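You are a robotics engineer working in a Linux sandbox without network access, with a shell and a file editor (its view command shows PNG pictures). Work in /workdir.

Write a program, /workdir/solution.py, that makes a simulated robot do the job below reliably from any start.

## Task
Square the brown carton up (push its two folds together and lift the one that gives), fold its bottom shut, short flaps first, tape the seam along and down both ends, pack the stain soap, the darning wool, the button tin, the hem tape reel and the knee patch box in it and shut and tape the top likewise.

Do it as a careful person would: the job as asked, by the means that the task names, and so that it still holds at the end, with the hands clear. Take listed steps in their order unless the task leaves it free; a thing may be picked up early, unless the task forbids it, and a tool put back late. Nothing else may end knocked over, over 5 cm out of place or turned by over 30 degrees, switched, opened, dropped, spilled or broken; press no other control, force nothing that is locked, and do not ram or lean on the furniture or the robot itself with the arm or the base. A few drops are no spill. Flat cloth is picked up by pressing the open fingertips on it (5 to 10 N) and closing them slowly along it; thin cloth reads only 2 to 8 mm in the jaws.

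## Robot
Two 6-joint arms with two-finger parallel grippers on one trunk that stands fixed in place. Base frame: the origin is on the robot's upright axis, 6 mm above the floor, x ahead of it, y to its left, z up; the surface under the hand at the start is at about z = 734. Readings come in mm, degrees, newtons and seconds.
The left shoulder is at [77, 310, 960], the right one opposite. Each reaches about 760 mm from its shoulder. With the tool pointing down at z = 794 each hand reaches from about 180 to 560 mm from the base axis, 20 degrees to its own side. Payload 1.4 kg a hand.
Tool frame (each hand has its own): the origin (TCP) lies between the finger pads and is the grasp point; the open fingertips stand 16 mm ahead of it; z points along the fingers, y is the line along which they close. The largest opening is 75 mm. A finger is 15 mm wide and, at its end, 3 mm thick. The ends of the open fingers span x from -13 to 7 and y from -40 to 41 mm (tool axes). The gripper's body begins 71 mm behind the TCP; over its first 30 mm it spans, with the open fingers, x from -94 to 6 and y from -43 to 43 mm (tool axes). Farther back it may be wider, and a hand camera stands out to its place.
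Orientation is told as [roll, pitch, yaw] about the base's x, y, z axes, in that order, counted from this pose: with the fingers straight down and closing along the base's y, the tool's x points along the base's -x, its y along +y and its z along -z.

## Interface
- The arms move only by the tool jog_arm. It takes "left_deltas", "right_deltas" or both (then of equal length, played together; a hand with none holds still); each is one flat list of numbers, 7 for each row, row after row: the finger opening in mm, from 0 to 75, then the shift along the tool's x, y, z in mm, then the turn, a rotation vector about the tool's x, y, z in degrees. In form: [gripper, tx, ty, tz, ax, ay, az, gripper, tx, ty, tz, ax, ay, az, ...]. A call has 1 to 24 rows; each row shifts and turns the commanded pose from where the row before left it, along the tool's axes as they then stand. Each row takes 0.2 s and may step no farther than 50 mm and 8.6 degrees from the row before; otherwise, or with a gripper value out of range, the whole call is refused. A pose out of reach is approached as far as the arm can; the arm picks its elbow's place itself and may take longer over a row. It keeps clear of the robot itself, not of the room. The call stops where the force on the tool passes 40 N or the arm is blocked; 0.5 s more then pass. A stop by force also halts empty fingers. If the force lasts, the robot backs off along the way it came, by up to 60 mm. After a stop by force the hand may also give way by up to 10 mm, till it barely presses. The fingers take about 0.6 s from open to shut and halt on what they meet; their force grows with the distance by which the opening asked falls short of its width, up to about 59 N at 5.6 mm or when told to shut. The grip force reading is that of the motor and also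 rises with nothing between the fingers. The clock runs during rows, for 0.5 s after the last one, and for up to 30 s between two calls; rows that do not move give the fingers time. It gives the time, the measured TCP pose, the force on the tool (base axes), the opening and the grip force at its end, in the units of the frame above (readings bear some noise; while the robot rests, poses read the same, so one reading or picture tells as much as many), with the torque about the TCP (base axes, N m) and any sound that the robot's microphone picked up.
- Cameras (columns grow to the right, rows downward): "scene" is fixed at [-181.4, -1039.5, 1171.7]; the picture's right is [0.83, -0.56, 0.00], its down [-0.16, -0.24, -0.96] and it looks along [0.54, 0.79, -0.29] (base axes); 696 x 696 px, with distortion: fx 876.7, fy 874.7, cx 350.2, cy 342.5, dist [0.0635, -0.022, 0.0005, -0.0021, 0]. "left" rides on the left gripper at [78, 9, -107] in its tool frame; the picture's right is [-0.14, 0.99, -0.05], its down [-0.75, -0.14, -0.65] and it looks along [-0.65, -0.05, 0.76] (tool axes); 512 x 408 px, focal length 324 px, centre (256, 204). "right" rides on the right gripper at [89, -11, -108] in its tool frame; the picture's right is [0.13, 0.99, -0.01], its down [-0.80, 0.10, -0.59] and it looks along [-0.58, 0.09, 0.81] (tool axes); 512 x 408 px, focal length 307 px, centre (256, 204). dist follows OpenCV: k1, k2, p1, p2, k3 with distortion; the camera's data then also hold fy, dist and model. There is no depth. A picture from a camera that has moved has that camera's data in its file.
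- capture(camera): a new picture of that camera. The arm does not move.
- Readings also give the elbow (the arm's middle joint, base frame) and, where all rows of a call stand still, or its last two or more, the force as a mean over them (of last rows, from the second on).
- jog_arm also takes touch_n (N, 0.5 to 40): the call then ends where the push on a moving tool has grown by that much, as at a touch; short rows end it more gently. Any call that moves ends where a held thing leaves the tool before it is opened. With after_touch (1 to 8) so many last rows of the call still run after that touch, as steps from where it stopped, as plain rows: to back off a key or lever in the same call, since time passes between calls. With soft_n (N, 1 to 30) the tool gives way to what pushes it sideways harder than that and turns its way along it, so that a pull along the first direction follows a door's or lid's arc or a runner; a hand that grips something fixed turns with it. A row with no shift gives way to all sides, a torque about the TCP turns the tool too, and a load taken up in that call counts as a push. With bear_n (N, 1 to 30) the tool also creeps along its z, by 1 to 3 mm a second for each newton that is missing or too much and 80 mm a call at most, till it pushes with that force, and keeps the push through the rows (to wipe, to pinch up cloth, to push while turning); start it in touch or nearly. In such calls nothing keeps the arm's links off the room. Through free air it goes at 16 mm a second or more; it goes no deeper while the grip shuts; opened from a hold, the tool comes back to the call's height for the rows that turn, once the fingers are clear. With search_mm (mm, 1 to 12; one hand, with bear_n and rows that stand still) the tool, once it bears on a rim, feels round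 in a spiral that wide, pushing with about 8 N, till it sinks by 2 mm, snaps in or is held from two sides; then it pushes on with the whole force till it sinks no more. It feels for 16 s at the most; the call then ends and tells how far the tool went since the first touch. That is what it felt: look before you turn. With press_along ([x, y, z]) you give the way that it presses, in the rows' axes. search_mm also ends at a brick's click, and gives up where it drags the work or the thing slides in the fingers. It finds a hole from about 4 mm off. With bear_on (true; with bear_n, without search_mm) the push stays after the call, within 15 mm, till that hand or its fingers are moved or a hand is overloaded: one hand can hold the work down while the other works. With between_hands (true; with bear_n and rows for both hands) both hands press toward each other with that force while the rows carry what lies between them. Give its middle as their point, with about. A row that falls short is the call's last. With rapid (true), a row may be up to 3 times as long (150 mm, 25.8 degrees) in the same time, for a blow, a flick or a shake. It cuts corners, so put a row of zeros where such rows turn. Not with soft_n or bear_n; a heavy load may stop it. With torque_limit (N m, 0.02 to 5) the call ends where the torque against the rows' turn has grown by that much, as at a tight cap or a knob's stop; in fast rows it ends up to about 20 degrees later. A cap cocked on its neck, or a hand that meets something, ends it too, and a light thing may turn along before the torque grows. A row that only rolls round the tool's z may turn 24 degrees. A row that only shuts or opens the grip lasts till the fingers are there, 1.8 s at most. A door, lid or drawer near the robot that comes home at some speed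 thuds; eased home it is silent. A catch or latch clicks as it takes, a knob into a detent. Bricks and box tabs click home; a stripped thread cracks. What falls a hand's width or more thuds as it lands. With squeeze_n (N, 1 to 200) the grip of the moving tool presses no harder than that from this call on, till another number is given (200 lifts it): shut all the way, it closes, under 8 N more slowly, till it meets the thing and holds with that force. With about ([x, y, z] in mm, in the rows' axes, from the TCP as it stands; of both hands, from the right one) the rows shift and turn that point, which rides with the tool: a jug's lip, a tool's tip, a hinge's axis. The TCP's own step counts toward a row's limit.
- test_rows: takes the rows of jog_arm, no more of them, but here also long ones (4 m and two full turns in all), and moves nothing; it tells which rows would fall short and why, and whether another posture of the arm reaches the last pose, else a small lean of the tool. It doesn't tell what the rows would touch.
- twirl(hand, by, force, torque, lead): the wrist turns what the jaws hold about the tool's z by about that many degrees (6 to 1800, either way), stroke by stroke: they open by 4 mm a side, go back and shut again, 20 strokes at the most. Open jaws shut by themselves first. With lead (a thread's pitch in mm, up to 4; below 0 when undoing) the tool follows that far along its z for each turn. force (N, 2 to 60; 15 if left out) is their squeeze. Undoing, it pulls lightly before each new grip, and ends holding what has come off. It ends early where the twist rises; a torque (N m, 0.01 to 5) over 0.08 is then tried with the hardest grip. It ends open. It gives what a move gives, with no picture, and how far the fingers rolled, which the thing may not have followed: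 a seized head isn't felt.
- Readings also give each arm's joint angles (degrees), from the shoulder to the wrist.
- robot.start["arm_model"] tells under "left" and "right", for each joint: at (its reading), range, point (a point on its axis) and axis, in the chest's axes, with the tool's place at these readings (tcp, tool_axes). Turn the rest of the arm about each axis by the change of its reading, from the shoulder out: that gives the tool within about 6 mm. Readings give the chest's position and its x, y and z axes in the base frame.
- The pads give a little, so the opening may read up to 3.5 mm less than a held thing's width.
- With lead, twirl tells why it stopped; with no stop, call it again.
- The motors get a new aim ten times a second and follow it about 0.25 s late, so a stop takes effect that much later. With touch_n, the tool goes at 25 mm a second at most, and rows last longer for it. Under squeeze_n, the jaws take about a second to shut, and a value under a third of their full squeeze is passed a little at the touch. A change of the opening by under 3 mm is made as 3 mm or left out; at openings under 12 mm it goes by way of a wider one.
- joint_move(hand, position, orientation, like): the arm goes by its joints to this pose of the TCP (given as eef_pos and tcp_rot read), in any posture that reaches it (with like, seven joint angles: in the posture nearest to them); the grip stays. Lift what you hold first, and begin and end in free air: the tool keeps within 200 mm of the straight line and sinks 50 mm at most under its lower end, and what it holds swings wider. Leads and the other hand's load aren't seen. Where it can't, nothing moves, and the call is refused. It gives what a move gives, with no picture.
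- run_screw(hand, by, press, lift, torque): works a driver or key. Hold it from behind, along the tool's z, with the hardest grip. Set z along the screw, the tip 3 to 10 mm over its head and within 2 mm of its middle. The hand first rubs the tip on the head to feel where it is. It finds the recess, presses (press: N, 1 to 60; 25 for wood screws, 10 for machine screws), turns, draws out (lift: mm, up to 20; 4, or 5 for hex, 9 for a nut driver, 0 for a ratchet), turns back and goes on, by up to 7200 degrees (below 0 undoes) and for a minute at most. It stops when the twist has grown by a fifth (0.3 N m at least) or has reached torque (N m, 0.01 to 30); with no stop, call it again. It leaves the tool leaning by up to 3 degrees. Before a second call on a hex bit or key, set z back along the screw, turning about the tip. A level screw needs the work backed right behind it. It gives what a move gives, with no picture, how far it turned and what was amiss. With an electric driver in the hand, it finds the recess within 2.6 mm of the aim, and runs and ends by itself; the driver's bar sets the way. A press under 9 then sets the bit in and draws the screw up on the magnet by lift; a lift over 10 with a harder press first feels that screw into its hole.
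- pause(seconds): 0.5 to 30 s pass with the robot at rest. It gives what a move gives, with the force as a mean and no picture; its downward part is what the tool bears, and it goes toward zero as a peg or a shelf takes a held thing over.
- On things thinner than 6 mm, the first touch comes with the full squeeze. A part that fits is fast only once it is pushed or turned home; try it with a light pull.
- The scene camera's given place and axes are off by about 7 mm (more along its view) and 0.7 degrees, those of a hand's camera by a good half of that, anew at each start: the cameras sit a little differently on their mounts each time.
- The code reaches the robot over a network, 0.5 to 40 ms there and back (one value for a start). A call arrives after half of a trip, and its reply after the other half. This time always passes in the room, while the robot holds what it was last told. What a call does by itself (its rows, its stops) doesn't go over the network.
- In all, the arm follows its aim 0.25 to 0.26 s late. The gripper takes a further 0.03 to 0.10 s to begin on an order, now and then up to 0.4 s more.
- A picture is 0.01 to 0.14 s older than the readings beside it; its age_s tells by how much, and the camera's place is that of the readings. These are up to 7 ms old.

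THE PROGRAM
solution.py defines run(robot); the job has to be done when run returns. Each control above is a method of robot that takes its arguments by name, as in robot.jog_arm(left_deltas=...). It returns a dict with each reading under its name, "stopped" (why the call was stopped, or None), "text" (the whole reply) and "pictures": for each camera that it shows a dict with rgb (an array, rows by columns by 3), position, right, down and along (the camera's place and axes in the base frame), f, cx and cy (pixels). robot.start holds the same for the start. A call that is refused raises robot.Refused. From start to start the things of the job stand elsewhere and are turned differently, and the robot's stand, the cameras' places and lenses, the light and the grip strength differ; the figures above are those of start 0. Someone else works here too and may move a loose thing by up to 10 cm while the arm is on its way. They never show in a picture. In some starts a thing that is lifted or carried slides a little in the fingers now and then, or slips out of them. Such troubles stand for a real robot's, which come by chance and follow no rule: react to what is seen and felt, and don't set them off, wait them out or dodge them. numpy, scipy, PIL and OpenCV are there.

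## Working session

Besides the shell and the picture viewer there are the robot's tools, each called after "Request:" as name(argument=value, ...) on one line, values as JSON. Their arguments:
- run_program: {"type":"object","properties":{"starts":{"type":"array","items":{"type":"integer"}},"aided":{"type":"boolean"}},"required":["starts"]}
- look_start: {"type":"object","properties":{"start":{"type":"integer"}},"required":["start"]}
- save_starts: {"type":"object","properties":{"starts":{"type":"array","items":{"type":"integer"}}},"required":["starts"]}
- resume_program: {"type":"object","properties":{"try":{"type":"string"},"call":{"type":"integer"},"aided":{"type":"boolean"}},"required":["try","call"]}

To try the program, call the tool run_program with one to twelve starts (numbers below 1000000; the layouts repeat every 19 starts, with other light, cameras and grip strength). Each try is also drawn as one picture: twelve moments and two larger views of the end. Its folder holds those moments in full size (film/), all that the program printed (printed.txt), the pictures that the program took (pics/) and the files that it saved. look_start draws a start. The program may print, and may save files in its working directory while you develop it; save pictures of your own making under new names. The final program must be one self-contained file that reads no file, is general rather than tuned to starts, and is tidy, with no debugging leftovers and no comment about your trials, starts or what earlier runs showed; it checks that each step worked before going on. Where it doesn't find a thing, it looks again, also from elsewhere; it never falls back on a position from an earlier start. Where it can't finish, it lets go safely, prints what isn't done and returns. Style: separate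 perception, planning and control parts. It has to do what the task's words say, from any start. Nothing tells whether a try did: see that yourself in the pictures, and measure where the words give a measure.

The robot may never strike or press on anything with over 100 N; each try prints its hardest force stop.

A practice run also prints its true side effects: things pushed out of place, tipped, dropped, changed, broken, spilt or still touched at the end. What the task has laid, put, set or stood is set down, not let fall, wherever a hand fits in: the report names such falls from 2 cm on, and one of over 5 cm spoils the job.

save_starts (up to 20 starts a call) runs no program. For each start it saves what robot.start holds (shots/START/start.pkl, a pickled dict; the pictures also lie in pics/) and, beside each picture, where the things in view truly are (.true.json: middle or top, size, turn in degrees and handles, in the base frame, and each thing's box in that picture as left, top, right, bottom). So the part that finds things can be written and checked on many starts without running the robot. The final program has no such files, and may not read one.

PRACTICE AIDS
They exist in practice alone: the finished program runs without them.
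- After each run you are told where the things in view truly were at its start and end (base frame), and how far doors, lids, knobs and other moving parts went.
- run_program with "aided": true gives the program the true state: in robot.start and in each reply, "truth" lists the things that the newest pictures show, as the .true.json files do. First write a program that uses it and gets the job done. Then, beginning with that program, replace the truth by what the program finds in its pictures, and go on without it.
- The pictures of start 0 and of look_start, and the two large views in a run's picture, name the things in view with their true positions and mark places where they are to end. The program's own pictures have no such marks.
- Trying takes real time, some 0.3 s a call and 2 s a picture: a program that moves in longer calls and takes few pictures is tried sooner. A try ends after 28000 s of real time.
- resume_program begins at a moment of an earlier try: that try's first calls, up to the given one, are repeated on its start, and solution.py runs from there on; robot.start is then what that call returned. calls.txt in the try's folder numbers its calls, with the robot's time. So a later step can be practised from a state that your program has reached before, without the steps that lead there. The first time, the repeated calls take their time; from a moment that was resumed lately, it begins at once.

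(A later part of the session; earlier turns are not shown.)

```bash
cd /workdir; cat src/70_control.py src/75_bench.py src/90_job.py
```

```text
# ============================================================== control: arms

def told_pose(picture):
    return frame(picture['position'], picture['along'], picture['right'])


class Arm:
    """One soft arm: its calibration, where it is meant to be and what was last commanded."""

    def __init__(self, hand, reading):
        self.hand = hand
        SHOULDER[hand], ZERO[hand] = MOUNTED[hand], np.zeros(6)
        self.sag = np.zeros(6)          # lag of the joints that is left over in free air
        self.opening = 75.0
        self.push = np.zeros(3)         # force that the tool is to exert at its working point
        self.point = TIP
        self.held = None                # the thing that it carries, in the tool frame
        self.weight = 0.0
        self.pinching = False
        self.note(reading)
        self.restart(self.read_pose)
        self.told_mount = self.mount = inv(self.read_pose) @ told_pose(reading['pictures'][hand])

    def note(self, reading):
        side = 1 if self.hand == 'right' else -1
        q = reading[f'{self.hand}_joint angles']
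        self.read = vec(side * q[0], q[1], q[3] - 90, q[4], side * (90 - q[5]), side * q[6])
        roll, pitch, yaw = reading[f'{self.hand}_tcp_rot']
        self.read_pose = (shift(reading[f'{self.hand}_eef_pos']) @ turn('z', yaw) @ turn('y', pitch)
                          @ turn('x', roll) @ turn('y', 180))
        self.gap = reading[f'{self.hand}_opening']
        self.told = dict(position=place(self.read_pose).tolist(), orientation=[roll, pitch, yaw], like=list(q))

    @property
    def lag(self):
        return told_joints(self.hand, self.command) - self.read

    @property
    def joints(self):
        return true_joints(self.hand, self.read, self.lag)

    @property
    def pose(self):
        return forward(self.hand, self.joints)

    @property
    def force(self):
        """Force exerted at the working point, from the joints' lag."""
        poses = chain(self.hand, self.read)
        doubt = FRICTION + DRAG * np.abs(gravity(poses))
        per_newton = levers(poses, apply(poses[6], self.point)) / (STIFFNESS * doubt)[:, None]
        return np.linalg.lstsq(per_newton, (self.lag - self.slack - self.sag) / doubt, rcond=None)[0]

    @property
    def emptied(self):
        """Whether the fingers have shut where the held thing was."""
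        return self.held is not None and self.gap < self.held.width - 8

    @property
    def load(self):
        """The held thing in the base frame."""
        return self.held.moved(self.pose @ self.held.pose)

    @property
    def tip(self):
        return apply(self.pose, self.point)

    @property
    def miss(self):
        """What the working point lacks of its aim."""
        return apply(self.aim, self.point) - self.tip

    def spring(self, way):
        """The force that moves the working point this way against the arm's softness."""
        lever = levers(chain(self.hand, self.joints), self.tip)
        return np.linalg.solve(lever.T @ (lever * np.radians(1000) / STIFFNESS[:, None]), way)

    def balls(self, opening):
        own = hand_balls(self.hand, opening)
        return own if self.held is None else np.r_[own, self.held.balls()]

    def correct(self, errors):
        q = inverse(self.hand, self.aim)
        SHOULDER[self.hand], ZERO[self.hand] = MOUNTED[self.hand] + shoulder_error(errors), errors[:6]
        self.aim, self.mount = forward(self.hand, q), remount(self.mount, errors)

    def learn_sag(self):
        if self.held is None and not self.push.any():
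            self.sag = self.sag + .1 * np.clip(self.lag - self.slack - self.sag, -.5, .5)

    def row(self, aim, opening, push):
        """The row that brings the tool to aim, leading it by friction, load and the wanted push."""
        q = inverse(self.hand, aim)
        poses = chain(self.hand, q)
        torque = levers(poses, apply(aim, self.point)) @ push
        if self.held is not None:
            torque += levers(poses, place(aim @ self.held.pose)) @ Z * self.weight
        friction = FRICTION + DRAG * np.abs(gravity(poses) - torque)
        self.slack = np.clip(self.slack + 3 * (q - inverse(self.hand, self.aim)), -friction, friction)
        lead = self.slack + self.sag + torque / STIFFNESS
        motors = 2 * q - true_joints(self.hand, q, lead) + lead
        command = told_tool(self.hand, np.clip(motors, LOWEST + .5, HIGHEST - .5))
        step = inv(self.command) @ command
        step = between(np.eye(4), step, 1 / max(1, norm(place(step)) / 49, norm(rotvec_of(step)) / 8.4))
        self.aim, self.opening, self.push, self.command = aim, opening, push, self.command @ step
        return [float(x) for x in (opening, *place(step), *rotvec_of(step))]

    def restart_aim(self):
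        """Take the place where the tool is for its aim."""
        self.aim, self.push = self.pose, at_most(self.force, 10)

    def restart(self, command):
        self.command, self.slack, self.push = command, np.zeros(6), np.zeros(3)
        self.aim = self.pose


Move = namedtuple('Move', 'poses opening push', defaults=(None, None, None))


class Motion:
    """Plays tool paths on the robot."""

    def __init__(self, robot):
        self.robot = robot
        self.arms = {hand: Arm(hand, robot.start) for hand in HANDS}
        self.heard = ''
        for hand in HANDS:
            self.restart(hand)

    def restart(self, hand):
        """Rows count from a command that cannot be read, so set it to the pose in which the arm stands."""
        arm = self.arms[hand]
        command = arm.read_pose
        with suppress(self.robot.Refused):
            self.note(self.robot.joint_move(hand=hand, **arm.told))
        arm.restart(command)

    def note(self, reply):
        self.heard += reply['text'].partition('heard')[2]
        for arm in self.arms.values():
            arm.note(reply)

    def wait(self, seconds):
        self.note(self.robot.pause(seconds=seconds))

    def play(self, moves, pace=10, rows=1, rest=0, **options):
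        """Lead each hand through its Move's poses, pace mm a row, in at least so many rows a stretch."""
        tracks = {}
        stretches = max(1 if m.poses is None else len(np.reshape(m.poses, (-1, 4, 4))) for m in moves.values())
        for hand, move in moves.items():
            arm = self.arms[hand]
            now = (arm.aim, arm.opening, arm.push)
            goals = [old if new is None else new for old, new in zip(now, move)]
            tracks[hand] = [np.concatenate([[old], np.broadcast_to(new, (stretches, *np.shape(old)))])
                            for old, new in zip(now, goals)]
        steps = []
        for k in range(stretches):
            changes = [inv(poses[k]) @ poses[k + 1] for poses, _, _ in tracks.values()]
            count = int(np.ceil(max(rows, *(max(norm(place(c)) / pace, norm(rotvec_of(c)) / min(pace / 3, 5.5))
                                            for c in changes))))
            for s in np.arange(1, count + 1) / count:
                steps.append({hand: (between(poses[k], poses[k + 1], s), (1 - s) * gaps[k] + s * gaps[k + 1],
                                     (1 - s) * pushes[k] + s * pushes[k + 1])
                              for hand, (poses, gaps, pushes) in tracks.items()})
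        for hand in moves:
            if joint_room(inverse(hand, np.array([step[hand][0] for step in steps]))).min() < -2:
                raise Trouble(f'the {hand} arm cannot reach')
        steps += steps[-1:] * rest
        for first in range(0, len(steps), 24):
            self.send({hand: [x for step in steps[first:first + 24] for x in self.arms[hand].row(*step[hand])]
                       for hand in moves}, options)

    def send(self, rows, options):
        try:
            reply = self.robot.jog_arm(**options, **{f'{hand}_deltas': rows[hand] for hand in rows})
            self.note(reply)
        except self.robot.Refused as refusal:
            reply = dict(stopped=refusal, text='')
        short = [self.arms[hand] for hand in rows if 'out of reach' in reply['text']]
        if reply['stopped'] or any(norm(arm.miss) > 22 for arm in short):
            for hand in HANDS:
                self.restart(hand)
            raise Trouble(f"a move was cut short ({reply['stopped'] or 'out of reach'})")
        for arm in short:
            wanted = arm.aim, arm.push
            self.restart(arm.hand)
            arm.aim, arm.push = wanted
        if any(arm.emptied for arm in self.arms.values()):
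            raise Trouble('a thing slipped out of the fingers')

    def other_arm(self, hand):
        other = self.arms[OTHER[hand]]
        return arm_balls(other.hand, other.joints, other.balls(other.gap))

    def view(self, hand):
        arm = self.arms[hand]
        picture = self.robot.capture(camera=hand)['pictures'][hand]
        q = true_joints(hand, told_joints(hand, told_pose(picture) @ inv(arm.told_mount)), arm.lag)
        return View(hand, np.uint8(picture['rgb']), picture['f'], vec(picture['cx'], picture['cy']) - .5,
                    q, arm.mount, arm.gap, forward(hand, q) @ arm.mount, self.other_arm(hand))

    def travel(self, space, goal, opening=None):
        """Go through free air to a tool pose; the fingers spread only once they are well on their way."""
        hand, arm = space.hand, self.arms[space.hand]
        pace = 20 if arm.held else 32
        corners = free_path(space, inverse(hand, arm.aim), inverse(hand, goal))
        way = []
        for a, b in zip(corners, corners[1:]):
            fine = forward(hand, np.linspace(a, b, 11))
            changes = inv(fine[:-1]) @ fine[1:]
            count = int(10.5 * max(norm(place(changes)).max(), 6 * norm(rotvec_of(changes)).max()) / pace) + 4
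            speed = np.minimum(np.minimum(np.arange(count), np.arange(count)[::-1]) + 1, 4)
            way += [a + s * (b - a) for s in np.cumsum(speed) / speed.sum()]
        if opening is not None:
            opening = np.minimum(opening, np.interp(np.linspace(0, 1, len(way)), (.4, .8), (arm.opening, 75)))
        self.play({hand: Move(forward(hand, np.array(way)), opening)}, pace=40, rest=1)
        arm.learn_sag()
# ============================================================== control: getting about and looking

VANTAGES = ({'left': (115, 40, 500), 'right': (-135, 48, 420)}, {'left': (140, 55, 420), 'right': (-175, 55, 420)},
            {'left': (90, 35, 420), 'right': (-100, 45, 420)})


class Moved(Trouble):
    """A thing is no longer where a move was planned for."""


class Bench(Motion):
    """Moves the arms round what is known of the scene, and looks to keep that knowledge fresh."""

    def __init__(self, robot):
        super().__init__(robot)
        self.left, self.right = self.arms.values()
        self.scene = None
        self.at_work = ()
        self.wary = True

    @property
    def carried(self):
        return [block for arm in self.arms.values() if arm.held for block in arm.load.blocks()]

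    def space(self, hand, opening=None):
        arm = self.arms[hand]
        if self.scene is None:
            return replace(unseen_space(hand), other=self.other_arm(hand))
        blocks = self.scene.blocks(arm.held and arm.held.name) + self.scene.carton.blocks()
        return Space(hand, arm.balls(arm.gap if opening is None else opening), self.scene.floor, blocks,
                     self.other_arm(hand))

    def make_room(self, hand, poses, margin):
        """Park the other arm if it is idle and in the way of these poses."""
        other = self.arms[OTHER[hand]]
        space, q = replace(self.space(hand), floor=0, blocks=[]), inverse(hand, poses)
        in_the_way = np.any(space.clearance(q) < np.minimum(replace(space, other=None).clearance(q), margin))
        if in_the_way and other.hand not in self.at_work and not other.push.any():
            self.park(other.hand)

    def move(self, hand, poses=None, opening=None, push=None, **timing):
        if poses is not None:
            self.make_room(hand, poses, 18)
        self.play({hand: Move(poses, opening, push)}, **timing)

    def go(self, hand, goal, opening=None):
        self.make_room(hand, goal, 25)
        self.travel(self.space(hand, opening), goal, opening)

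    def park(self, hand):
        self.travel(self.space(hand), forward(hand, PARKED[hand]))

    def back_off(self, hands=HANDS):
        """Stop pushing, let go of what is only pinched and draw the hands out of whatever they are in."""
        self.at_work = HANDS
        for hand in hands:
            arm = self.arms[hand]
            arm.point, pressing = TIP, arm.push[2] < -12
            if arm.emptied:
                self.scene.things[arm.held.name] = self.scene.resting(arm.load)
                arm.held, arm.weight = None, 0
            if norm(arm.miss) > 12:
                arm.restart_aim()
            with suppress(Trouble):
                if arm.pinching or arm.push.any():
                    self.move(hand, opening=min(arm.gap + 27, 75) if arm.pinching else None, push=0 * Z, rows=4)
                arm.pinching = False
                if self.space(hand).clearance(arm.joints) < 10:
                    direction = Z if arm.held or pressing else unit(.3 * Z - axis(arm.aim, 'z'))
                    self.move(hand, way_out(self.space(hand), arm.aim, direction, (20, 20, 20))[1:], pace=14)
        self.at_work = ()

    def survey(self):
        """Look at the table from many postures, to calibrate the arms and to find everything."""
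        views = []
        for seed in range(3):
            for hand, arm in self.arms.items():
                self.park(OTHER[hand])
                for pose in survey_postures(self.space(hand), arm.mount, arm.joints, 14, seed):
                    self.go(hand, pose, 75)
                    views.append(self.view(hand))
            errors = calibrate(views)
            self.scene = errors and find_scene([view.corrected(errors[view.hand]) for view in views])
            if self.scene:
                for hand, arm in self.arms.items():
                    arm.correct(errors[hand])
                return
        raise Trouble('the things of the job were not found')

    def face(self, hand, target, azimuth, elevation, distance):
        """Turn a hand's camera on the target; a hand that is well placed for it stays where it is."""
        arm = self.arms[hand]
        space = replace(self.space(hand, 75), other=None)
        pose = plan_look(space, arm.mount, target, azimuth, elevation, distance, arm.aim)
        if pose is not arm.aim:
            self.go(hand, pose, None if arm.held else 75)

    def watch(self):
        """Come clear of the carton and find it anew with both cameras."""
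        guesses = self.scene.doubts or [self.scene.carton]
        target, views = place(guesses[0].pose), []
        self.back_off()
        for vantage in VANTAGES:
            for hand in reversed(HANDS):
                self.face(hand, target, *vantage[hand])
            views += [self.view(hand) for hand in HANDS]
            found = find_carton(views, self.scene, guesses, self.carried)
            if found:
                self.scene.adopt(found)
                return found
        raise Trouble('the carton was not found')

    def look_for(self, guess, reach):
        """A camera goes round a place till it shows the thing there; None if it does not."""
        inside, views = self.scene.holds(guess), []
        hand = 'left' if guess.pose[1, 3] > -100 else 'right'
        bearing = atan2(*(SHOULDER[hand] - place(guess.pose))[1::-1])
        for turned, elevation, distance in ((0, 65, 300), (40, 55, 380), (-40, 55, 380)):
            self.face(hand, place(guess.pose), bearing + turned, elevation + 22 * inside, distance)
            views.append(self.view(hand))
            found = find_thing(views, self.scene, guess, reach)
            if found:
                return found
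        return None

    def locate(self, name):
        """Find a thing anew: where it was or, unless it is packed, round about."""
        thing = self.scene.things[name]
        searches = [(thing, 32)] if self.scene.holds(thing) else []
        if not searches or name in self.scene.unsettled:
            searches += [(thing.moved(shift(160 * way) @ thing.pose), 125) for way in (0 * Z, Y, -Y, X, -X)]
        for search in searches:
            found = self.look_for(*search)
            if found:
                self.scene.things[name] = found
                return found
        raise Trouble(f'the {name} was not found')

    def glance(self, body, *hands, within=NOTICED):
        """See that a body is still there; a glance that a full look has just proved wrong is not heeded again."""
        wary, self.wary = self.wary, True
        seen = still_there([self.view(hand) for hand in hands], self.scene, body, self.carried) if wary else body
        if not seen or apart(seen, body) > within:
            self.wary = apart(body, self.watch() if body.name == CARTON else self.locate(body.name)) > NOTICED
            raise Moved(f'the {body.name} may have moved')
        return seen

    def check_grip(self, arm):
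        """See how what a hand holds sits in its fingers; tells whether it was seen."""
        seen = find_held([self.view(arm.hand)], arm.load)
        if seen:
            arm.held = seen.moved(inv(arm.pose) @ seen.pose)
        return seen is not None

    def approach(self, expected, **goals):
        """Bring hands to poses and openings beside the carton, and see that it is still there."""
        for hand, (pose, opening) in goals.items():
            self.go(hand, pose, opening)
            self.at_work += (hand,)
        self.glance(self.scene.carton, *HANDS)
        self.scene.doubts = [expected, self.scene.carton]

    def pinch(self, hand):
        self.arms[hand].pinching = True
        self.move(hand, opening=0, rows=4, rest=2, squeeze_n=200)
        if not 1 < self.arms[hand].gap < 12:
            raise Trouble('the fingers missed the flap')

    def unpinch(self, hand, opening):
        self.move(hand, opening=opening, rows=2, rest=1)
        self.arms[hand].pinching = False

    def pursue(self, act, *details):
        """Begin a move anew as long as what it is aimed at turns out to have moved."""
        for _ in range(4):
            with suppress(Moved):
                return act(self, *details)
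        raise Trouble('things keep moving')

    def attempt(self, act, *details):
        """Try a move on the carton and look at what came of it; tells whether the move ran to its end."""
        ended = False
        try:
            self.pursue(act, *details)
            ended = True
        except Trouble as trouble:
            print(f'Setback: {trouble}.')
        self.watch()
        return ended

    def until(self, done, act, *details, tries=3):
        """Repeat a move till the carton is seen to be as wanted."""
        for _ in range(tries):
            if not done(self.scene.carton):
                self.attempt(act, *details)
        if not done(self.scene.carton):
            raise Trouble(f"could not {act.__name__.replace('_', ' ')}")
# ============================================================== the job

def square_up(bench):
    bench.until(lambda carton: carton.corner > 77, open_the_carton, tries=7)
    bench.until(lambda carton: carton.pose[2, 2] > .9, stand_the_carton_up)


def bring_to(bench, x, y, yaw):
    def there(carton):
        return norm(place(carton.pose)[:2] - (x, y)) < 22 and abs(wrap(heading(carton.pose) - yaw, 180)) < 8

    if not there(bench.scene.carton):
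        empty_the_hands(bench)
        bench.until(there, slide_the_carton, x, y, yaw)


def line_up_for_taping(bench):
    """Slide the carton to where the gun gets along its seam; after each try, a little more skew will do."""
    for least in (4, 4, 2, 0, -3, -5, -7):
        if plan_skew(bench.scene)[1] > least:
            return
        bench.attempt(slide_the_carton, *plan_taping_place(bench.scene))
    raise Trouble('the carton does not stand where it can be taped')


def fold_shut(bench):
    scene = bench.scene
    for _ in range(3):
        for k in SHORT:
            bring_to(bench, *scene.sideways)
            bench.until(lambda carton, k=k: carton.upper[k] > 60, fold_a_short_flap, k)
        for k in reversed(SHORT):
            bring_to(bench, *scene.sideways)
            bench.attempt(crease_a_short_flap, k)
            bench.until(lambda carton, k=k: carton.upper[k] > 80, crease_a_short_flap, k)
        line_up_for_taping(bench)
        for k in LONG:
            bench.until(lambda carton, k=k: carton.upper[k] > 17, break_a_long_crease, k)
        bench.attempt(fold_the_long_flaps)
        if min(scene.carton.upper) > 35:
            return
    raise Trouble('the long flaps do not fold')


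def tape(bench):
    for _ in range(3):
        drawn = bench.attempt(tape_the_seam)
        empty_the_hands(bench)
        if drawn and bench.scene.carton.taped:
            return
    raise Trouble('the tape does not hold')


def turn_over(bench):
    scene = bench.scene
    bench.until(lambda carton: carton.pose[2, 2] < -.9, turn_the_carton_over)
    scene.carton = scene.carton.other_end()


def pack_all(bench):
    scene = bench.scene
    bring_to(bench, *scene.sideways)
    for name in GOODS:
        for content_with in 6 * [scene.packed] + 8 * [scene.holds]:
            try:
                bench.pursue(pack, name)
            except Trouble as trouble:
                print(f'Setback: {trouble}.')
                take_stock(bench)
                bring_to(bench, *scene.sideways)
            if content_with(scene.things[name]) and not (bench.left.held or bench.right.held):
                break
        else:
            raise Trouble(f'the {name} is not in the carton')
    bench.watch()


STEPS = (('find the things', Bench.survey), ('square the carton up', square_up),
         ('fold the bottom shut', fold_shut), ('tape the bottom', tape), ('turn the carton over', turn_over),
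         ('pack the goods', pack_all), ('fold the top shut', fold_shut), ('tape the top', tape))


def run(robot):
    bench = Bench(robot)
    for k, (_, step) in enumerate(STEPS):
        try:
            step(bench)
        except Trouble as trouble:
            print(f"Not done: {', '.join(what for what, _ in STEPS[k:])} ({trouble}).")
            bench.back_off()
            with suppress(Trouble):
                empty_the_hands(bench)
            break
    else:
        print('The carton is packed and sealed.')
    for hand in HANDS:
        with suppress(Trouble):
            bench.park(hand)
```

```bash
cd /workdir; grep -n "Roll\b\|Roll(" src/55_plans.py | head -40; sed -n '/planning: taping/,/planning: pack/p' src/55_plans.py | head -150; grep -n "^# ====" src/55_plans.py
```

```text
375:Roll = namedtuple('Roll', 'along up lean press draw', defaults=(None,))
376:READY = Roll(-142, -5, 24, 0)
377:ONTO_FAR_END = [Roll(-138, -49, 16, 0), Roll(-OFF_END, -49, 14, 1), Roll(-OFF_END, -48, 14, 7)]
378:UP_FAR_END = [Roll(-OFF_END, -42, 14, 7), Roll(-OFF_END, -36, 15, 7, 90), Roll(-OFF_END, -28, 16, 7, 90),
379:              Roll(-OFF_END, -19, 18, 7, 90), Roll(-OFF_END, -10, 21, 6, 90)]
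380:ROUND_CORNER = [Roll(-OFF_END, 5, 23, 0, 90), Roll(-120, 24, 26, 0, 80), Roll(-106, 25, 28, 0, 80),
381:                Roll(-93, 12, 30, 2), Roll(-90, 12, 30, 8)]
382:ONTO_LID = [Roll(-83, 12, 32, 9, 0), Roll(-70, 12, 34, 9, 0), Roll(-70, 12, 34, 9)]
383:ALONG_SEAM = [Roll(along, 12, 40 + along / 12, 9, 0) for along in (-55, -30, 0, 30, 55, 74, 85, 92, 98, 104)]
384:ONTO_NEAR_END = [Roll(105, 12, 50, 0, 0), Roll(120, 12, 50, 0, 0), Roll(132, 4, 50, 0, -30), Roll(134, -7, 50, 0, -60),
385:                 Roll(OFF_END, -13, 50, 2, -90)]
386:DOWN_NEAR_END = [Roll(OFF_END, -17, 50, 4.5, -90), Roll(OFF_END, -28, 50, 5, -90), Roll(OFF_END, -40, 49, 5.5, -90)]
387:CUTTING = [Roll(OFF_END, up, lean, 5.5, -90) for up, lean in ((-48, 48), (-51, 41), (-53, 34), (-55, 26), (-56, 18))]
388:AWAY = [Roll(145, 10, 42, 0), Roll(100, 60, 42, 0)]
# ============================================================== planning: taping

GUN_GRIP = shift(-50, HANDLE[1], -5) @ turn('y', 150)
OFF_END = LENGTH / 2 + BOARD + ROLLER_RADIUS
DRAWN_ASIDE = 2     # the pressing arm gives way to the left

# The roller's course in the lid's frame: along, up, the gun's lean, the force on the carton and
# the direction in which tape is drawn, if it is. It goes round the corners in the air.
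Roll = namedtuple('Roll', 'along up lean press draw', defaults=(None,))
READY = Roll(-142, -5, 24, 0)
ONTO_FAR_END = [Roll(-138, -49, 16, 0), Roll(-OFF_END, -49, 14, 1), Roll(-OFF_END, -48, 14, 7)]
UP_FAR_END = [Roll(-OFF_END, -42, 14, 7), Roll(-OFF_END, -36, 15, 7, 90), Roll(-OFF_END, -28, 16, 7, 90),
              Roll(-OFF_END, -19, 18, 7, 90), Roll(-OFF_END, -10, 21, 6, 90)]
ROUND_CORNER = [Roll(-OFF_END, 5, 23, 0, 90), Roll(-120, 24, 26, 0, 80), Roll(-106, 25, 28, 0, 80),
                Roll(-93, 12, 30, 2), Roll(-90, 12, 30, 8)]
ONTO_LID = [Roll(-83, 12, 32, 9, 0), Roll(-70, 12, 34, 9, 0), Roll(-70, 12, 34, 9)]
ALONG_SEAM = [Roll(along, 12, 40 + along / 12, 9, 0) for along in (-55, -30, 0, 30, 55, 74, 85, 92, 98, 104)]
ONTO_NEAR_END = [Roll(105, 12, 50, 0, 0), Roll(120, 12, 50, 0, 0), Roll(132, 4, 50, 0, -30), Roll(134, -7, 50, 0, -60),
                 Roll(OFF_END, -13, 50, 2, -90)]
DOWN_NEAR_END = [Roll(OFF_END, -17, 50, 4.5, -90), Roll(OFF_END, -28, 50, 5, -90), Roll(OFF_END, -40, 49, 5.5, -90)]
CUTTING = [Roll(OFF_END, up, lean, 5.5, -90) for up, lean in ((-48, 48), (-51, 41), (-53, 34), (-55, 26), (-56, 18))]
AWAY = [Roll(145, 10, 42, 0), Roll(100, 60, 42, 0)]


def sits_well(held):
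    """Whether the gun is held nearly as it is meant to be."""
    slid = place(inv(held.pose)) - place(GUN_GRIP)
    return abs(slid[0]) < 18 and abs(slid[2]) < 11 and norm(rotvec_of(held.pose @ GUN_GRIP)) < 7


def gun_at(lid, roll, skew=(0, 0)):
    """The gun at a point of its course; skew is its turn off the seam's line at the far and at the near end."""
    turned = np.dot(skew, .5 + vec(-.5, .5) * roll.along / OFF_END)
    roller = lid @ shift(roll.along, DRAWN_ASIDE, roll.up) @ turn('z', turned)
    return roller @ turn('y', roll.lean) @ frame(0 * Z, Y, -Z) @ shift(-ROLLER)


def hand_at(lid, roll, skew, held):
    """The tool at a point of the gun's course; the gun leans more wherever the arm would have to stretch."""
    tools = gun_at(lid, roll._replace(lean=roll.lean + np.arange(0, 10, .5)), skew) @ inv(held.pose)
    return tools[np.minimum(inverse('right', tools)[:, 2], LOWEST[2] + 15).argmax()]


def flat_skew(carton):
    """The skew that lays the roller flat on the end walls, as far as that favours the arm's reach."""
    return np.clip(round(carton.corner - 90), (-3, -1), 0)


def taping_ease(scene, lids, skews, grip=GUN_GRIP):
    """For each lid or skew, the least ease of the left arm on the lid and of the right arm on its way over it."""
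    space = Space('right', np.r_[hand_balls('right', 20), Thing(GUN, inv(grip)).balls()], scene.floor, [scene.backdrop])
    extremes = (READY, ONTO_FAR_END[0]._replace(lean=20), UP_FAR_END[3]._replace(lean=19), ROUND_CORNER[1],
                ALONG_SEAM[-2], ONTO_NEAR_END[3], DOWN_NEAR_END[0], *CUTTING[::4])
    right = space.least(*(gun_at(lids, roll, skews) @ grip for roll in extremes))
    return np.minimum(right, joint_room(inverse('left', shift(18 * Z) @ beside_seam(lids))) - 3)


def plan_skew(scene, grip=GUN_GRIP):
    """The best skew with which the gun gets well along the whole seam, and how good that is."""
    skews = np.array(list(product((-13, -11, -9, -7, *range(-5, 4), 5), repeat=2)))
    ease = taping_ease(scene, scene.carton.lid, skews, grip)
    scores = np.minimum(ease, 5) - np.abs(skews - flat_skew(scene.carton)).sum(1)
    return skews[scores.argmax()], scores.max()


def plan_taping_place(scene):
    """Place and heading of the carton at which the gun gets all along the seam."""
    tray = scene.things[TRAY].blocks()

    def score(x):
        spot = shift(x[:, 0], x[:, 1], scene.carton.pose[2, 3])
        cartons = [scene.carton.moved(spot @ shift(short * X) @ turn('z', x[:, 2] + astray))
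                   for short, astray in ((0, 0), (0, -2), (0, 2), (-18, 0))]
        foot = corners_of(cartons[0].blocks()[:4]) * (1 - Z) + scene.floor * Z
        ease = np.min([taping_ease(scene, carton.lid, flat_skew(carton)) for carton in cartons], 0)
        return ease - over(30, block_distance(foot, tray).min(1)) - over(np.abs(x[:, 1] + 165), 30) * .1

    return settle(score, (20, 20, 5), (475, scene.upturned[1], 175), 'tape the carton', -15)


def plan_straddle(scene):
    """The left hand with a fingertip on each long flap, and its opening, by the flaps' angle."""
    carton, gun = scene.carton, Thing(GUN, gun_at(scene.carton.lid, ONTO_LID[-1]))
    angles = np.linspace(min(carton.upper[1], carton.upper[3]), 90, 3)
    space = room(scene, 'left', 40, BUT_PADS)
    space = space.besides(carton.blocks(range(4)) + [carton.flap_block(k, angles) for k in LONG] + gun.blocks())
    right_arm = arm_balls('right', inverse('right', gun.pose @ GUN_GRIP), hand_balls('right', gun.width))
    taping = replace(space, blocks=[], other=right_arm)

    def tool(x, angle, up=0):
        height = 67 * cos(angle) + BOARD / 2 * (sin(angle) - 1) + up
        return carton.lid @ shift(0, 0, height) @ pointing(180 + x[..., 0], x[..., 1]) @ shift(-TIP)

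    def score(x):
        ease = np.minimum(space.least(tool(x[:, None], angles), enough=15), taping.ease(tool(x, 90)))
        return ease - .15 * np.abs(x[:, 0])

    x = settle(score, (10, 10), (-30, 35), 'hold the long flaps down', rounds=6)

    def opening(angle):
        return np.minimum((WIDTH + BOARD * (1 + cos(angle)) - 134 * sin(angle)) / cos(x[0]), 75)

    return lambda *where: tool(x, *where), opening


def beside_seam(lid):
    """The left fingertips on the lid, clear of the passing gun."""
    return lid @ shift(-40, -58, 0) @ pointing(125, 35) @ shift(-TIP)


# ============================================================== planning: the goods

Pick = namedtuple('Pick', 'hand way grip opening strained', defaults=(False,))

# Places along the carton, across it away from the robot, and above its floor. What stands tall is in the middle,
# where the short flaps pass it as they are creased.
SLOTS = {'stain soap': (-11, 31, 0), 'darning wool': (-7, -32, 0), 'button tin': (70, 20, 0),
         'hem tape reel': (-5, -33, 40), 'knee patch box': (-6, 33, 28)}
OUT_OF_CARTON = 25, 25, 30, 40, 40, 40
BERTH = 14      # that a hand gives the open flaps when it works beside the carton


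def grip_on(thing, tilt):
    """The tool in a thing's frame, tilted about the line along which it closes."""
    return shift(0, 0, abs(thing.half[2] - 14)) @ turn('y', 180 + tilt) @ shift(2, 0, -9)


def wide_opening(thing):
    return min(max(thing.width + 18, 55), 75)


def plan_way_up(scene, hand, thing, tool):
    """A hand's way up from a lying thing."""
    return way_out(room(scene, hand, wide_opening(thing), BUT_PADS, thing.name), tool, Z, (35, 45))


def resting(thing, lean, tip):
    """A thing's pose, counted from its place at rest, when it stands tilted on an edge."""
    return shift(0, 0, thing.half[1] * np.abs(sin(lean)) + thing.half[0] * np.abs(sin(tip))) @ spin(vec(lean, tip, 0))


def plan_putting_back(scene, hand, held):
    """The way up from where a held thing lay; it is set down tilted or turned only if the arm needs that."""
    def tool(x):
        there = scene.things[held.name].pose @ turn('z', x[..., 2])
        return there @ resting(held, x[..., 0], x[..., 1]) @ inv(held.pose)

    x = best_of(lambda x: np.minimum(joint_room(inverse(hand, tool(x))), 2) - .2 * np.abs(x).sum(1), (4, 4, 6))[0]
    return plan_way_up(scene, hand, held, tool(x))

1:# ============================================================== planning: looking
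83:# ============================================================== planning: the carton
367:# ============================================================== planning: taping
477:# ============================================================== planning: the goods
```

```bash
cd /workdir; cat dev/near.py; cat dev/corner.py; cat dev/stick.py; python3 dev/near.py '113_*'; cat dev/y1.py; cat dev/use
```

```text
# near wall: est/true depth and sounds
import sys,glob,re
AIM=[-17,-28,-40,-48,-51,-53,-55,-56]
for pat in sys.argv[1:]:
  for d in sorted(glob.glob('/workdir/runs/'+pat)):
    L=open(d+'/log.txt').read().split('\n');out=None;k=0;prev=''
    for i,l in enumerate(L):
        m=re.search(r'T\[\s*(-?\d+)\s+(-?\d+)\s+(-?\d+)\]',l);h=''
        if i and 'heard' in L[i-1]: h=''.join(w[0] for w in re.findall('rip|snap',L[i-1])).replace('s','S')
        if 'tape_the:' in l and prev and prev[0]>115: out=[d.split('/')[-1],'(%d%s)%s'%(prev[2],prev[3],h)];k=0
        if 'roll_alo' in l and m:
            a,s,z=map(int,m.groups());prev=(a,s,z,h)
            if out:
                if a>135 or k>7: print(*out);out=None;continue
                mz=int(re.search(r'm\[(.*?)\]',l).group(1).split()[2]);out.append('%d/%d%s'%(AIM[k]-mz,z,h)+(' s%d'%s if abs(s)>10 else ''));k+=1
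# near corner: true roller path (along,up) from the lid's last rips to the wall
import sys,glob,re
for pat in sys.argv[1:]:
  for d in sorted(glob.glob('/workdir/runs/'+pat)):
    L=open(d+'/log.txt').read().split('\n');out=[];on=False
    for i,l in enumerate(L):
        m=re.search(r'T\[\s*(-?\d+)\s+(-?\d+)\s+(-?\d+)\]',l);h=''
        if i and 'heard' in L[i-1]: h=''.join(w[0] for w in re.findall('rip|snap',L[i-1])).replace('s','S')
        if 'roll_alo' in l and m:
            a,s,z=map(int,m.groups())
            if abs(a)<40: on=True;out=[d.split('_start')[-1]]
            if on and a>80: out.append('%d,%d%s'%(a,z,h)+('(%d)'%s if abs(s)>9 else ''))
            if on and z<-36: print(*out);on=False
# near wall: per step depth, side, yaw, push and rips
import sys,glob,re,numpy as np
for pat in sys.argv[1:]:
  for d in sorted(glob.glob('/workdir/runs/'+pat)):
    L=open(d+'/log.txt').read().split('\n');out=[];on=False;sq=0
    A=np.loadtxt(d+'/lag.txt');A={int(r[0]):r for r in A if r[1]==1}
    for i,l in enumerate(L):
        q=re.search(r' sq(\d+)',l)
        if q and '==' not in l: sq=int(q.group(1))
        m=re.search(r'T\[\s*(-?\d+)\s+(-?\d+)\s+(-?\d+)\] lean (\S+) yaw (\S+) roll (\S+)',l);h=''
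        if i and 'heard' in L[i-1]: h=''.join(w[0] for w in re.findall('rip|snap',L[i-1])).replace('s','S')
        if 'roll_alo' in l and m:
            a,s,z,le,y,ro=map(int,m.groups());n=int(l.split()[0])
            if abs(a)<40: on=True;out=[]
            if on and 120<a<130 and z<-8 and A[n][22]>1: out.append((z,h,s,y,le,A[n][22]))
            if on and z<-47:
                on=False;o=out[-4:]
                print(d.split('/')[-1].replace('_start',' '),'sq',sq,' '.join('%d%s'%x[:2] for x in out).ljust(30),'side',*[x[2] for x in o],'yaw',*[x[3] for x in o],'lean',*[x[4] for x in o],'push',*['%.1f'%x[5] for x in o])
113_start214 (-18) -22/-23r -31/-34 -43/-44r -51/-52 -52/-53S
113_start214 (-19) -21/-23r -32/-34 -42/-43r -53/-54 -53/-54SrS
113_start216 (-21) -24/-26r -32/-33 -45/-46r -49/-52 -50/-54S
113_start216 (-19) -21/-22r -31/-32 -44/-46r -49/-50 -51/-53SrSrSrS
113_start217 (-26) -19/-28r -29/-38 -42/-49r -51/-59 -52/-61S -37/-43
113_start217 (-17) -17/-21 -28/-33 -40/-46 -49/-54 -55/-60SrS
113_start218 (-20) -23/-24r -32/-35 -45/-45r -49/-50 -49/-52S
113_start218 (-19) -23/-23r -33/-34 -43/-42r -50/-50 -53/-54SrSrSrSr -54/-56 -47/-49
113_start218 (-15) -21/-21r -30/-31 -45/-45r -52/-53 -55/-55SrS
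113_start219 (-20) -22/-24 -35/-36r -43/-44r -51/-52 -51/-54S
113_start219 (-16) -20/-20r -30/-29 -41/-40r -49/-49 -51/-52S
113_start220 (-18) -23/-23r -32/-31 -42/-41r -51/-50 -50/-51S
113_start220 (-14) -19/-16r -30/-27r -41/-38 -51/-50r -54/-52S
113_start221 (-22) -20/-24 -30/-34r -41/-45r -52/-55 -55/-59S
113_start221 (-24) -23/-26r -33/-36 -44/-47r -54/-56Sr -56/-58S
113_start222 (-29) -25/-32r -33/-40 -43/-51r -52/-60 -55/-64S
113_start222 (-23) -21/-26r -31/-36 -44/-48r -53/-57Sr -58/-62S
113_start223 (-19) -21/-23r -31/-34 -46/-45r -52/-53 -53/-58S
113_start223 (-12) -15/-15 -26/-27 -39/-40 -48/-49 -51/-51SrS
113_start224 (-19) -23/-21r -33/-32 -45/-43r -51/-49 -53/-49S
113_start224 (-14) -22/-19r -31/-28 -42/-39 -49/-47r -51/-48S
113_start225 (-25) -25/-30r -36/-41r -45/-52 -53/-59 -55/-60S
113_start225 (-25) -25/-29 -33/-38 -47/-51r -56/-61Sr -56/-59S
b.attempt(tape_the_seam)
raise Stop
#!/bin/bash
# dev/use "until='3step', real='all'"   (resume state is found by the hands' places)
printf "import sys; sys.path.insert(0,'/workdir/dev')\nimport lab\ndef run(robot): lab.run(robot,%s)\n" "$1" > /workdir/solution.py
```

```bash
cd /workdir; grep -n "MARK.*tape_the_seam" runs/113_start217/printed.txt runs/113_start223/printed.txt runs/113_start215/printed.txt runs/113_start218/printed.txt runs/113_start221/printed.txt; ls runs | tail -20; ls runs/113_start217; df -h /workdir | tail -1
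```

```text
109_start211
109_start212
109_start213
110_start206
110_start209
110_start212
111_start209
112_start209
113_start214
113_start215
113_start216
113_start217
113_start218
113_start219
113_start220
113_start221
113_start222
113_start223
113_start224
113_start225
calls.txt
d_0064_calibrate.pkl
d_0064_find_scene.pkl
d_0064_find_thing.pkl
d_0069_still_there.pkl
d_0097_find_carton.pkl
d_0101_still_there.pkl
d_0126_find_carton.pkl
d_0130_still_there.pkl
d_0140_find_carton.pkl
d_0143_still_there.pkl
d_0166_find_carton.pkl
d_0170_still_there.pkl
d_0193_find_carton.pkl
d_0196_still_there.pkl
d_0205_find_carton.pkl
d_0209_still_there.pkl
d_0218_find_carton.pkl
d_0221_still_there.pkl
d_0230_find_carton.pkl
d_0234_still_there.pkl
d_0244_find_carton.pkl
d_0249_still_there.pkl
d_0261_find_carton.pkl
d_0266_still_there.pkl
d_0286_find_carton.pkl
d_0291_still_there.pkl
d_0298_find_carton.pkl
d_0306_find_thing.pkl
d_0308_still_there.pkl
d_0319_find_held.pkl
d_0371_find_held.pkl
d_0383_find_carton.pkl
d_0389_still_there.pkl
d_0417_find_carton.pkl
d_0420_still_there.pkl
d_0431_find_carton.pkl
d_0433_find_thing.pkl
d_0435_still_there.pkl
d_0452_find_thing.pkl
d_0456_still_there.pkl
d_0467_find_held.pkl
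d_0468_still_there.pkl
d_0480_find_thing.pkl
d_0482_find_thing.pkl
d_0484_still_there.pkl
d_0505_find_thing.pkl
d_0509_still_there.pkl
d_0521_find_held.pkl
d_0522_still_there.pkl
d_0534_find_thing.pkl
d_0536_find_thing.pkl
d_0540_still_there.pkl
d_0551_find_held.pkl
d_0552_still_there.pkl
d_0563_find_thing.pkl
d_0565_find_thing.pkl
d_0567_still_there.pkl
d_0586_find_thing.pkl
d_0590_still_there.pkl
d_0601_find_held.pkl
d_0602_still_there.pkl
d_0613_find_thing.pkl
d_0615_find_thing.pkl
d_0617_still_there.pkl
d_0636_find_thing.pkl
d_0640_still_there.pkl
d_0652_find_held.pkl
d_0653_still_there.pkl
d_0664_find_thing.pkl
d_0668_find_carton.pkl
d_0671_still_there.pkl
d_0693_find_carton.pkl
d_0696_still_there.pkl
d_0718_find_carton.pkl
d_0721_still_there.pkl
d_0729_find_carton.pkl
d_0733_still_there.pkl
d_0742_find_carton.pkl
d_0746_still_there.pkl
d_0755_find_carton.pkl
d_0758_still_there.pkl
d_0768_find_carton.pkl
d_0772_still_there.pkl
d_0784_find_carton.pkl
d_0789_still_there.pkl
d_0809_find_carton.pkl
d_0813_still_there.pkl
d_0818_find_thing.pkl
d_0820_still_there.pkl
d_0831_find_held.pkl
d_0883_find_held.pkl
d_0895_find_carton.pkl
film
film.png
lag.txt
log.txt
pics
printed.txt
s_0002.pkl
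s_0064.pkl
s_0097.pkl
s_0126.pkl
s_0140.pkl
s_0166.pkl
s_0193.pkl
s_0205.pkl
s_0218.pkl
s_0230.pkl
s_0244.pkl
s_0261.pkl
s_0286.pkl
s_0383.pkl
s_0417.pkl
s_0431.pkl
s_0450.pkl
s_0464.pkl
s_0480.pkl
s_0502.pkl
s_0517.pkl
s_0534.pkl
s_0548.pkl
s_0563.pkl
s_0584.pkl
s_0598.pkl
s_0613.pkl
s_0634.pkl
s_0648.pkl
s_0668.pkl
s_0693.pkl
s_0718.pkl
s_0729.pkl
s_0742.pkl
s_0755.pkl
s_0768.pkl
s_0784.pkl
s_0809.pkl
solution.py
/dev/vda        252G   21G   61G  25% /
```

```bash
cd /workdir; grep -n "MARK.*tape_the_seam" runs/113_start{217,223,215,218,221}/log.txt; python3 dev/corner.py '113_*'; python3 dev/stick.py '113_*'
```

```text
runs/113_start217/log.txt:257:MARK 286 tape_the_seam sim 609 real 672
runs/113_start217/log.txt:806:MARK 809 tape_the_seam sim 1714 real 1921
runs/113_start223/log.txt:252:MARK 291 tape_the_seam sim 654 real 700
runs/113_start223/log.txt:773:MARK 794 tape_the_seam sim 1742 real 1921
runs/113_start215/log.txt:252:MARK 279 tape_the_seam sim 600 real 688
runs/113_start215/log.txt:340:MARK 360 tape_the_seam sim 775 real 890
runs/113_start215/log.txt:363:MARK 383 tape_the_seam sim 837 real 944
runs/113_start218/log.txt:266:MARK 301 tape_the_seam sim 655 real 726
runs/113_start218/log.txt:810:MARK 814 tape_the_seam sim 1743 real 1945
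runs/113_start218/log.txt:918:MARK 904 tape_the_seam sim 1900 real 2293
runs/113_start221/log.txt:258:MARK 285 tape_the_seam sim 615 real 704
runs/113_start221/log.txt:828:MARK 821 tape_the_seam sim 1715 real 1973
214 87,11 94,12r 98,12 108,11 109,12 130,3 140,-3 140,-12 126,-18 126,-23r 128,-34 126,-44r
214 89,11r 93,12 100,11r 107,11 112,12 132,5(-10) 140,-2 140,-16 127,-19 128,-23r 128,-34 126,-43r
216 87,11 92,12r 98,11 105,11 109,11 133,-4 144,-12 139,-21 126,-21 127,-26r 126,-33 126,-46r
216 89,11 95,12r 100,11 109,11 112,11 133,3 143,-6 142,-15 126,-19 126,-22r 126,-32 127,-46r
217 85,12 94,10r 100,12 105,12 106,12 136,-8 143,-13 143,-27 126,-26 126,-28r 126,-38
217 84,11r 96,11r 102,11(-10) 111,11(-11) 123,4(-12) 120,5 134,3 150,-9 149,-20 126,-17 126,-21 127,-33 126,-46
218 86,12 94,11r 98,12 106,11 106,11 134,-7 146,-12 138,-19 126,-20 125,-24r 127,-35 127,-45r
218 82,12r 92,11 98,12r 108,11 117,9(-11) 135,3 142,-4 135,-12 125,-19 127,-23r 127,-34 125,-42r
218 88,12r 96,11r 102,11 122,5(-12) 124,1(-11) 124,11 141,-3 139,-14 126,-15 127,-21r 127,-31 125,-45r
219 85,12 89,12r 96,11 102,12 108,11 131,4(-11) 137,-1 144,-16 126,-20 126,-24 125,-36r 127,-44r
219 88,12r 93,12 103,10r 111,11 127,0(-10) 129,7 145,-5 143,-14 126,-16 126,-20r 125,-29 124,-40r
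220 86,11 91,11r 97,12 104,12 107,12 132,0 140,-7 135,-12 126,-18 127,-23r 126,-31 125,-41r
220 89,11r 94,12 102,12 125,4(-13) 122,5(-11) 135,3 148,-4 148,-15 126,-14 126,-16r 126,-27r 125,-38
221 88,11 93,11r 105,12(-10) 107,13(-12) 128,4(-13) 137,-1 140,-14 126,-22 125,-24 126,-34r 124,-45r
221 89,10 94,11 101,11r 103,12 128,2 141,-6 137,-13 126,-24 126,-26r 127,-36 127,-47r
222 81,12r 86,12 95,11r 103,12(-10) 107,11 131,-1(-10) 144,-12 139,-21 125,-29 126,-32r 125,-40
222 81,12r 86,12 92,12 98,11r 106,12 135,2(-12) 140,-7 136,-17 126,-23 126,-26r 126,-36 126,-48r
223 81,11r 91,12 98,12r 108,11(-10) 113,12(-10) 122,4(-12) 136,-1 151,-17 148,-26 124,-19 126,-23r 126,-34 126,-45r
223 85,12r 99,12r 106,12 114,11(-11) 122,8(-10) 124,7 138,6 152,-6 157,-19 126,-12 126,-15 127,-27 125,-40
224 81,11r 90,11r 99,11 104,12 107,11 109,12 128,6 138,-2 136,-11 127,-19 126,-21r 126,-32 127,-43r
224 81,11r 96,11r 99,12 106,11 110,11 113,11 129,6 140,-3 138,-13 125,-14 126,-19r 125,-28 125,-39
225 89,11 93,12r 99,12 105,12 108,12(-13) 133,-1(-11) 144,-10 138,-18 126,-25 125,-30r 125,-41r
225 86,11r(-12) 92,11(-13) 97,10r(-13) 104,11(-12) 108,10(-13) 133,0(-16) 139,-5(-12) 135,-14 126,-25 128,-29 126,-38
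113 214 sq 88 -18 -23r -34 -44r -52          side 3 3 2 0 yaw 6 6 6 5 lean 49 49 48 47 push 5.0 4.1 4.6 4.1
113 214 sq 93 -19 -23r -34 -43r -54          side 2 2 1 3 yaw 1 1 1 0 lean 48 48 48 47 push 3.3 3.6 3.9 3.9
113 216 sq 87 -21 -26r -33 -46r -52          side 5 4 1 -2 yaw 2 2 3 2 lean 49 49 49 48 push 4.2 4.4 6.3 6.0
113 216 sq 93 -19 -22r -32 -46r -50          side 6 4 2 1 yaw 1 0 1 0 lean 50 50 49 48 push 4.6 4.8 6.5 4.8
113 217 sq 88 -26 -28r -38 -49r              side 3 1 0 0 yaw 3 2 2 1 lean 49 49 50 49 push 4.8 5.3 5.8 6.5
113 217 sq 92 -17 -21 -33 -46 -54            side 4 4 6 7 yaw 1 0 1 1 lean 50 50 49 48 push 6.9 7.2 7.5 7.3
113 218 sq 87 -20 -24r -35 -45r -50          side 5 3 0 -3 yaw 3 2 2 1 lean 49 49 48 48 push 6.0 6.3 7.6 6.2
113 218 sq 93 -19 -23r -34 -42r -50          side 4 4 2 1 yaw -1 -1 -1 -1 lean 48 49 49 48 push 4.0 3.9 4.0 4.7
113 218 sq 93 -15 -21r -31 -45r -53          side 0 1 3 3 yaw -1 0 0 0 lean 50 50 49 48 push 5.8 3.8 4.0 3.8
113 219 sq 88 -20 -24 -36r -44r -52          side -1 -1 -1 -2 yaw 0 0 0 0 lean 48 48 47 47 push 4.7 4.3 4.2 4.3
113 219 sq 92 -16 -20r -29 -40r -49          side 4 3 2 3 yaw -1 -2 -2 -2 lean 49 50 49 48 push 5.7 5.5 5.7 4.5
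113 220 sq 88 -18 -23r -31 -41r -50          side 1 1 -1 -3 yaw 1 1 1 1 lean 49 49 49 48 push 5.5 4.9 5.1 6.2
113 220 sq 92 -14 -16r -27r -38 -50r         side -3 -3 -3 0 yaw -1 -1 -2 -1 lean 50 50 50 48 push 6.1 6.3 7.0 7.1
113 221 sq 88 -22 -24 -34r -45r -55          side -5 -5 -3 -1 yaw 3 3 2 3 lean 48 48 48 47 push 3.3 3.5 3.9 4.3
113 221 sq 92 -24 -26r -36 -47r -56Sr        side 0 0 1 4 yaw 0 0 0 0 lean 49 48 48 47 push 3.2 3.4 3.8 3.8
113 222 sq 88 -29 -32r -40 -51r              side 4 4 5 5 yaw 2 2 2 2 lean 49 49 49 48 push 3.9 3.8 3.6 4.0
113 222 sq 92 -23 -26r -36 -48r              side 2 2 3 3 yaw 0 0 0 0 lean 49 49 49 48 push 3.7 3.6 3.6 3.9
113 223 sq 87 -19 -23r -34 -45r -53          side 3 4 2 3 yaw 1 1 2 2 lean 49 49 49 48 push 6.8 7.3 7.6 7.5
113 223 sq 93 -12 -15 -27 -40 -49            side 5 6 7 6 yaw 0 0 1 0 lean 50 50 49 48 push 6.4 6.8 7.3 7.3
113 224 sq 88 -19 -21r -32 -43r -49          side 2 2 2 1 yaw 1 1 0 0 lean 48 48 47 47 push 3.9 3.9 4.1 4.0
113 224 sq 93 -14 -19r -28 -39 -47r -48S     side 2 0 0 3 yaw 0 0 0 0 lean 48 48 47 42 push 4.7 6.2 6.1 6.6
113 225 sq 88 -25 -30r -41r -52              side 4 3 3 1 yaw 2 2 2 2 lean 49 49 49 48 push 2.9 3.8 3.6 3.9
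113 225 sq 92 -25 -29 -38 -51r               side -3 -2 -2 0 yaw 0 1 1 1 lean 49 48 49 48 push 3.5 3.1 3.3 3.7
```

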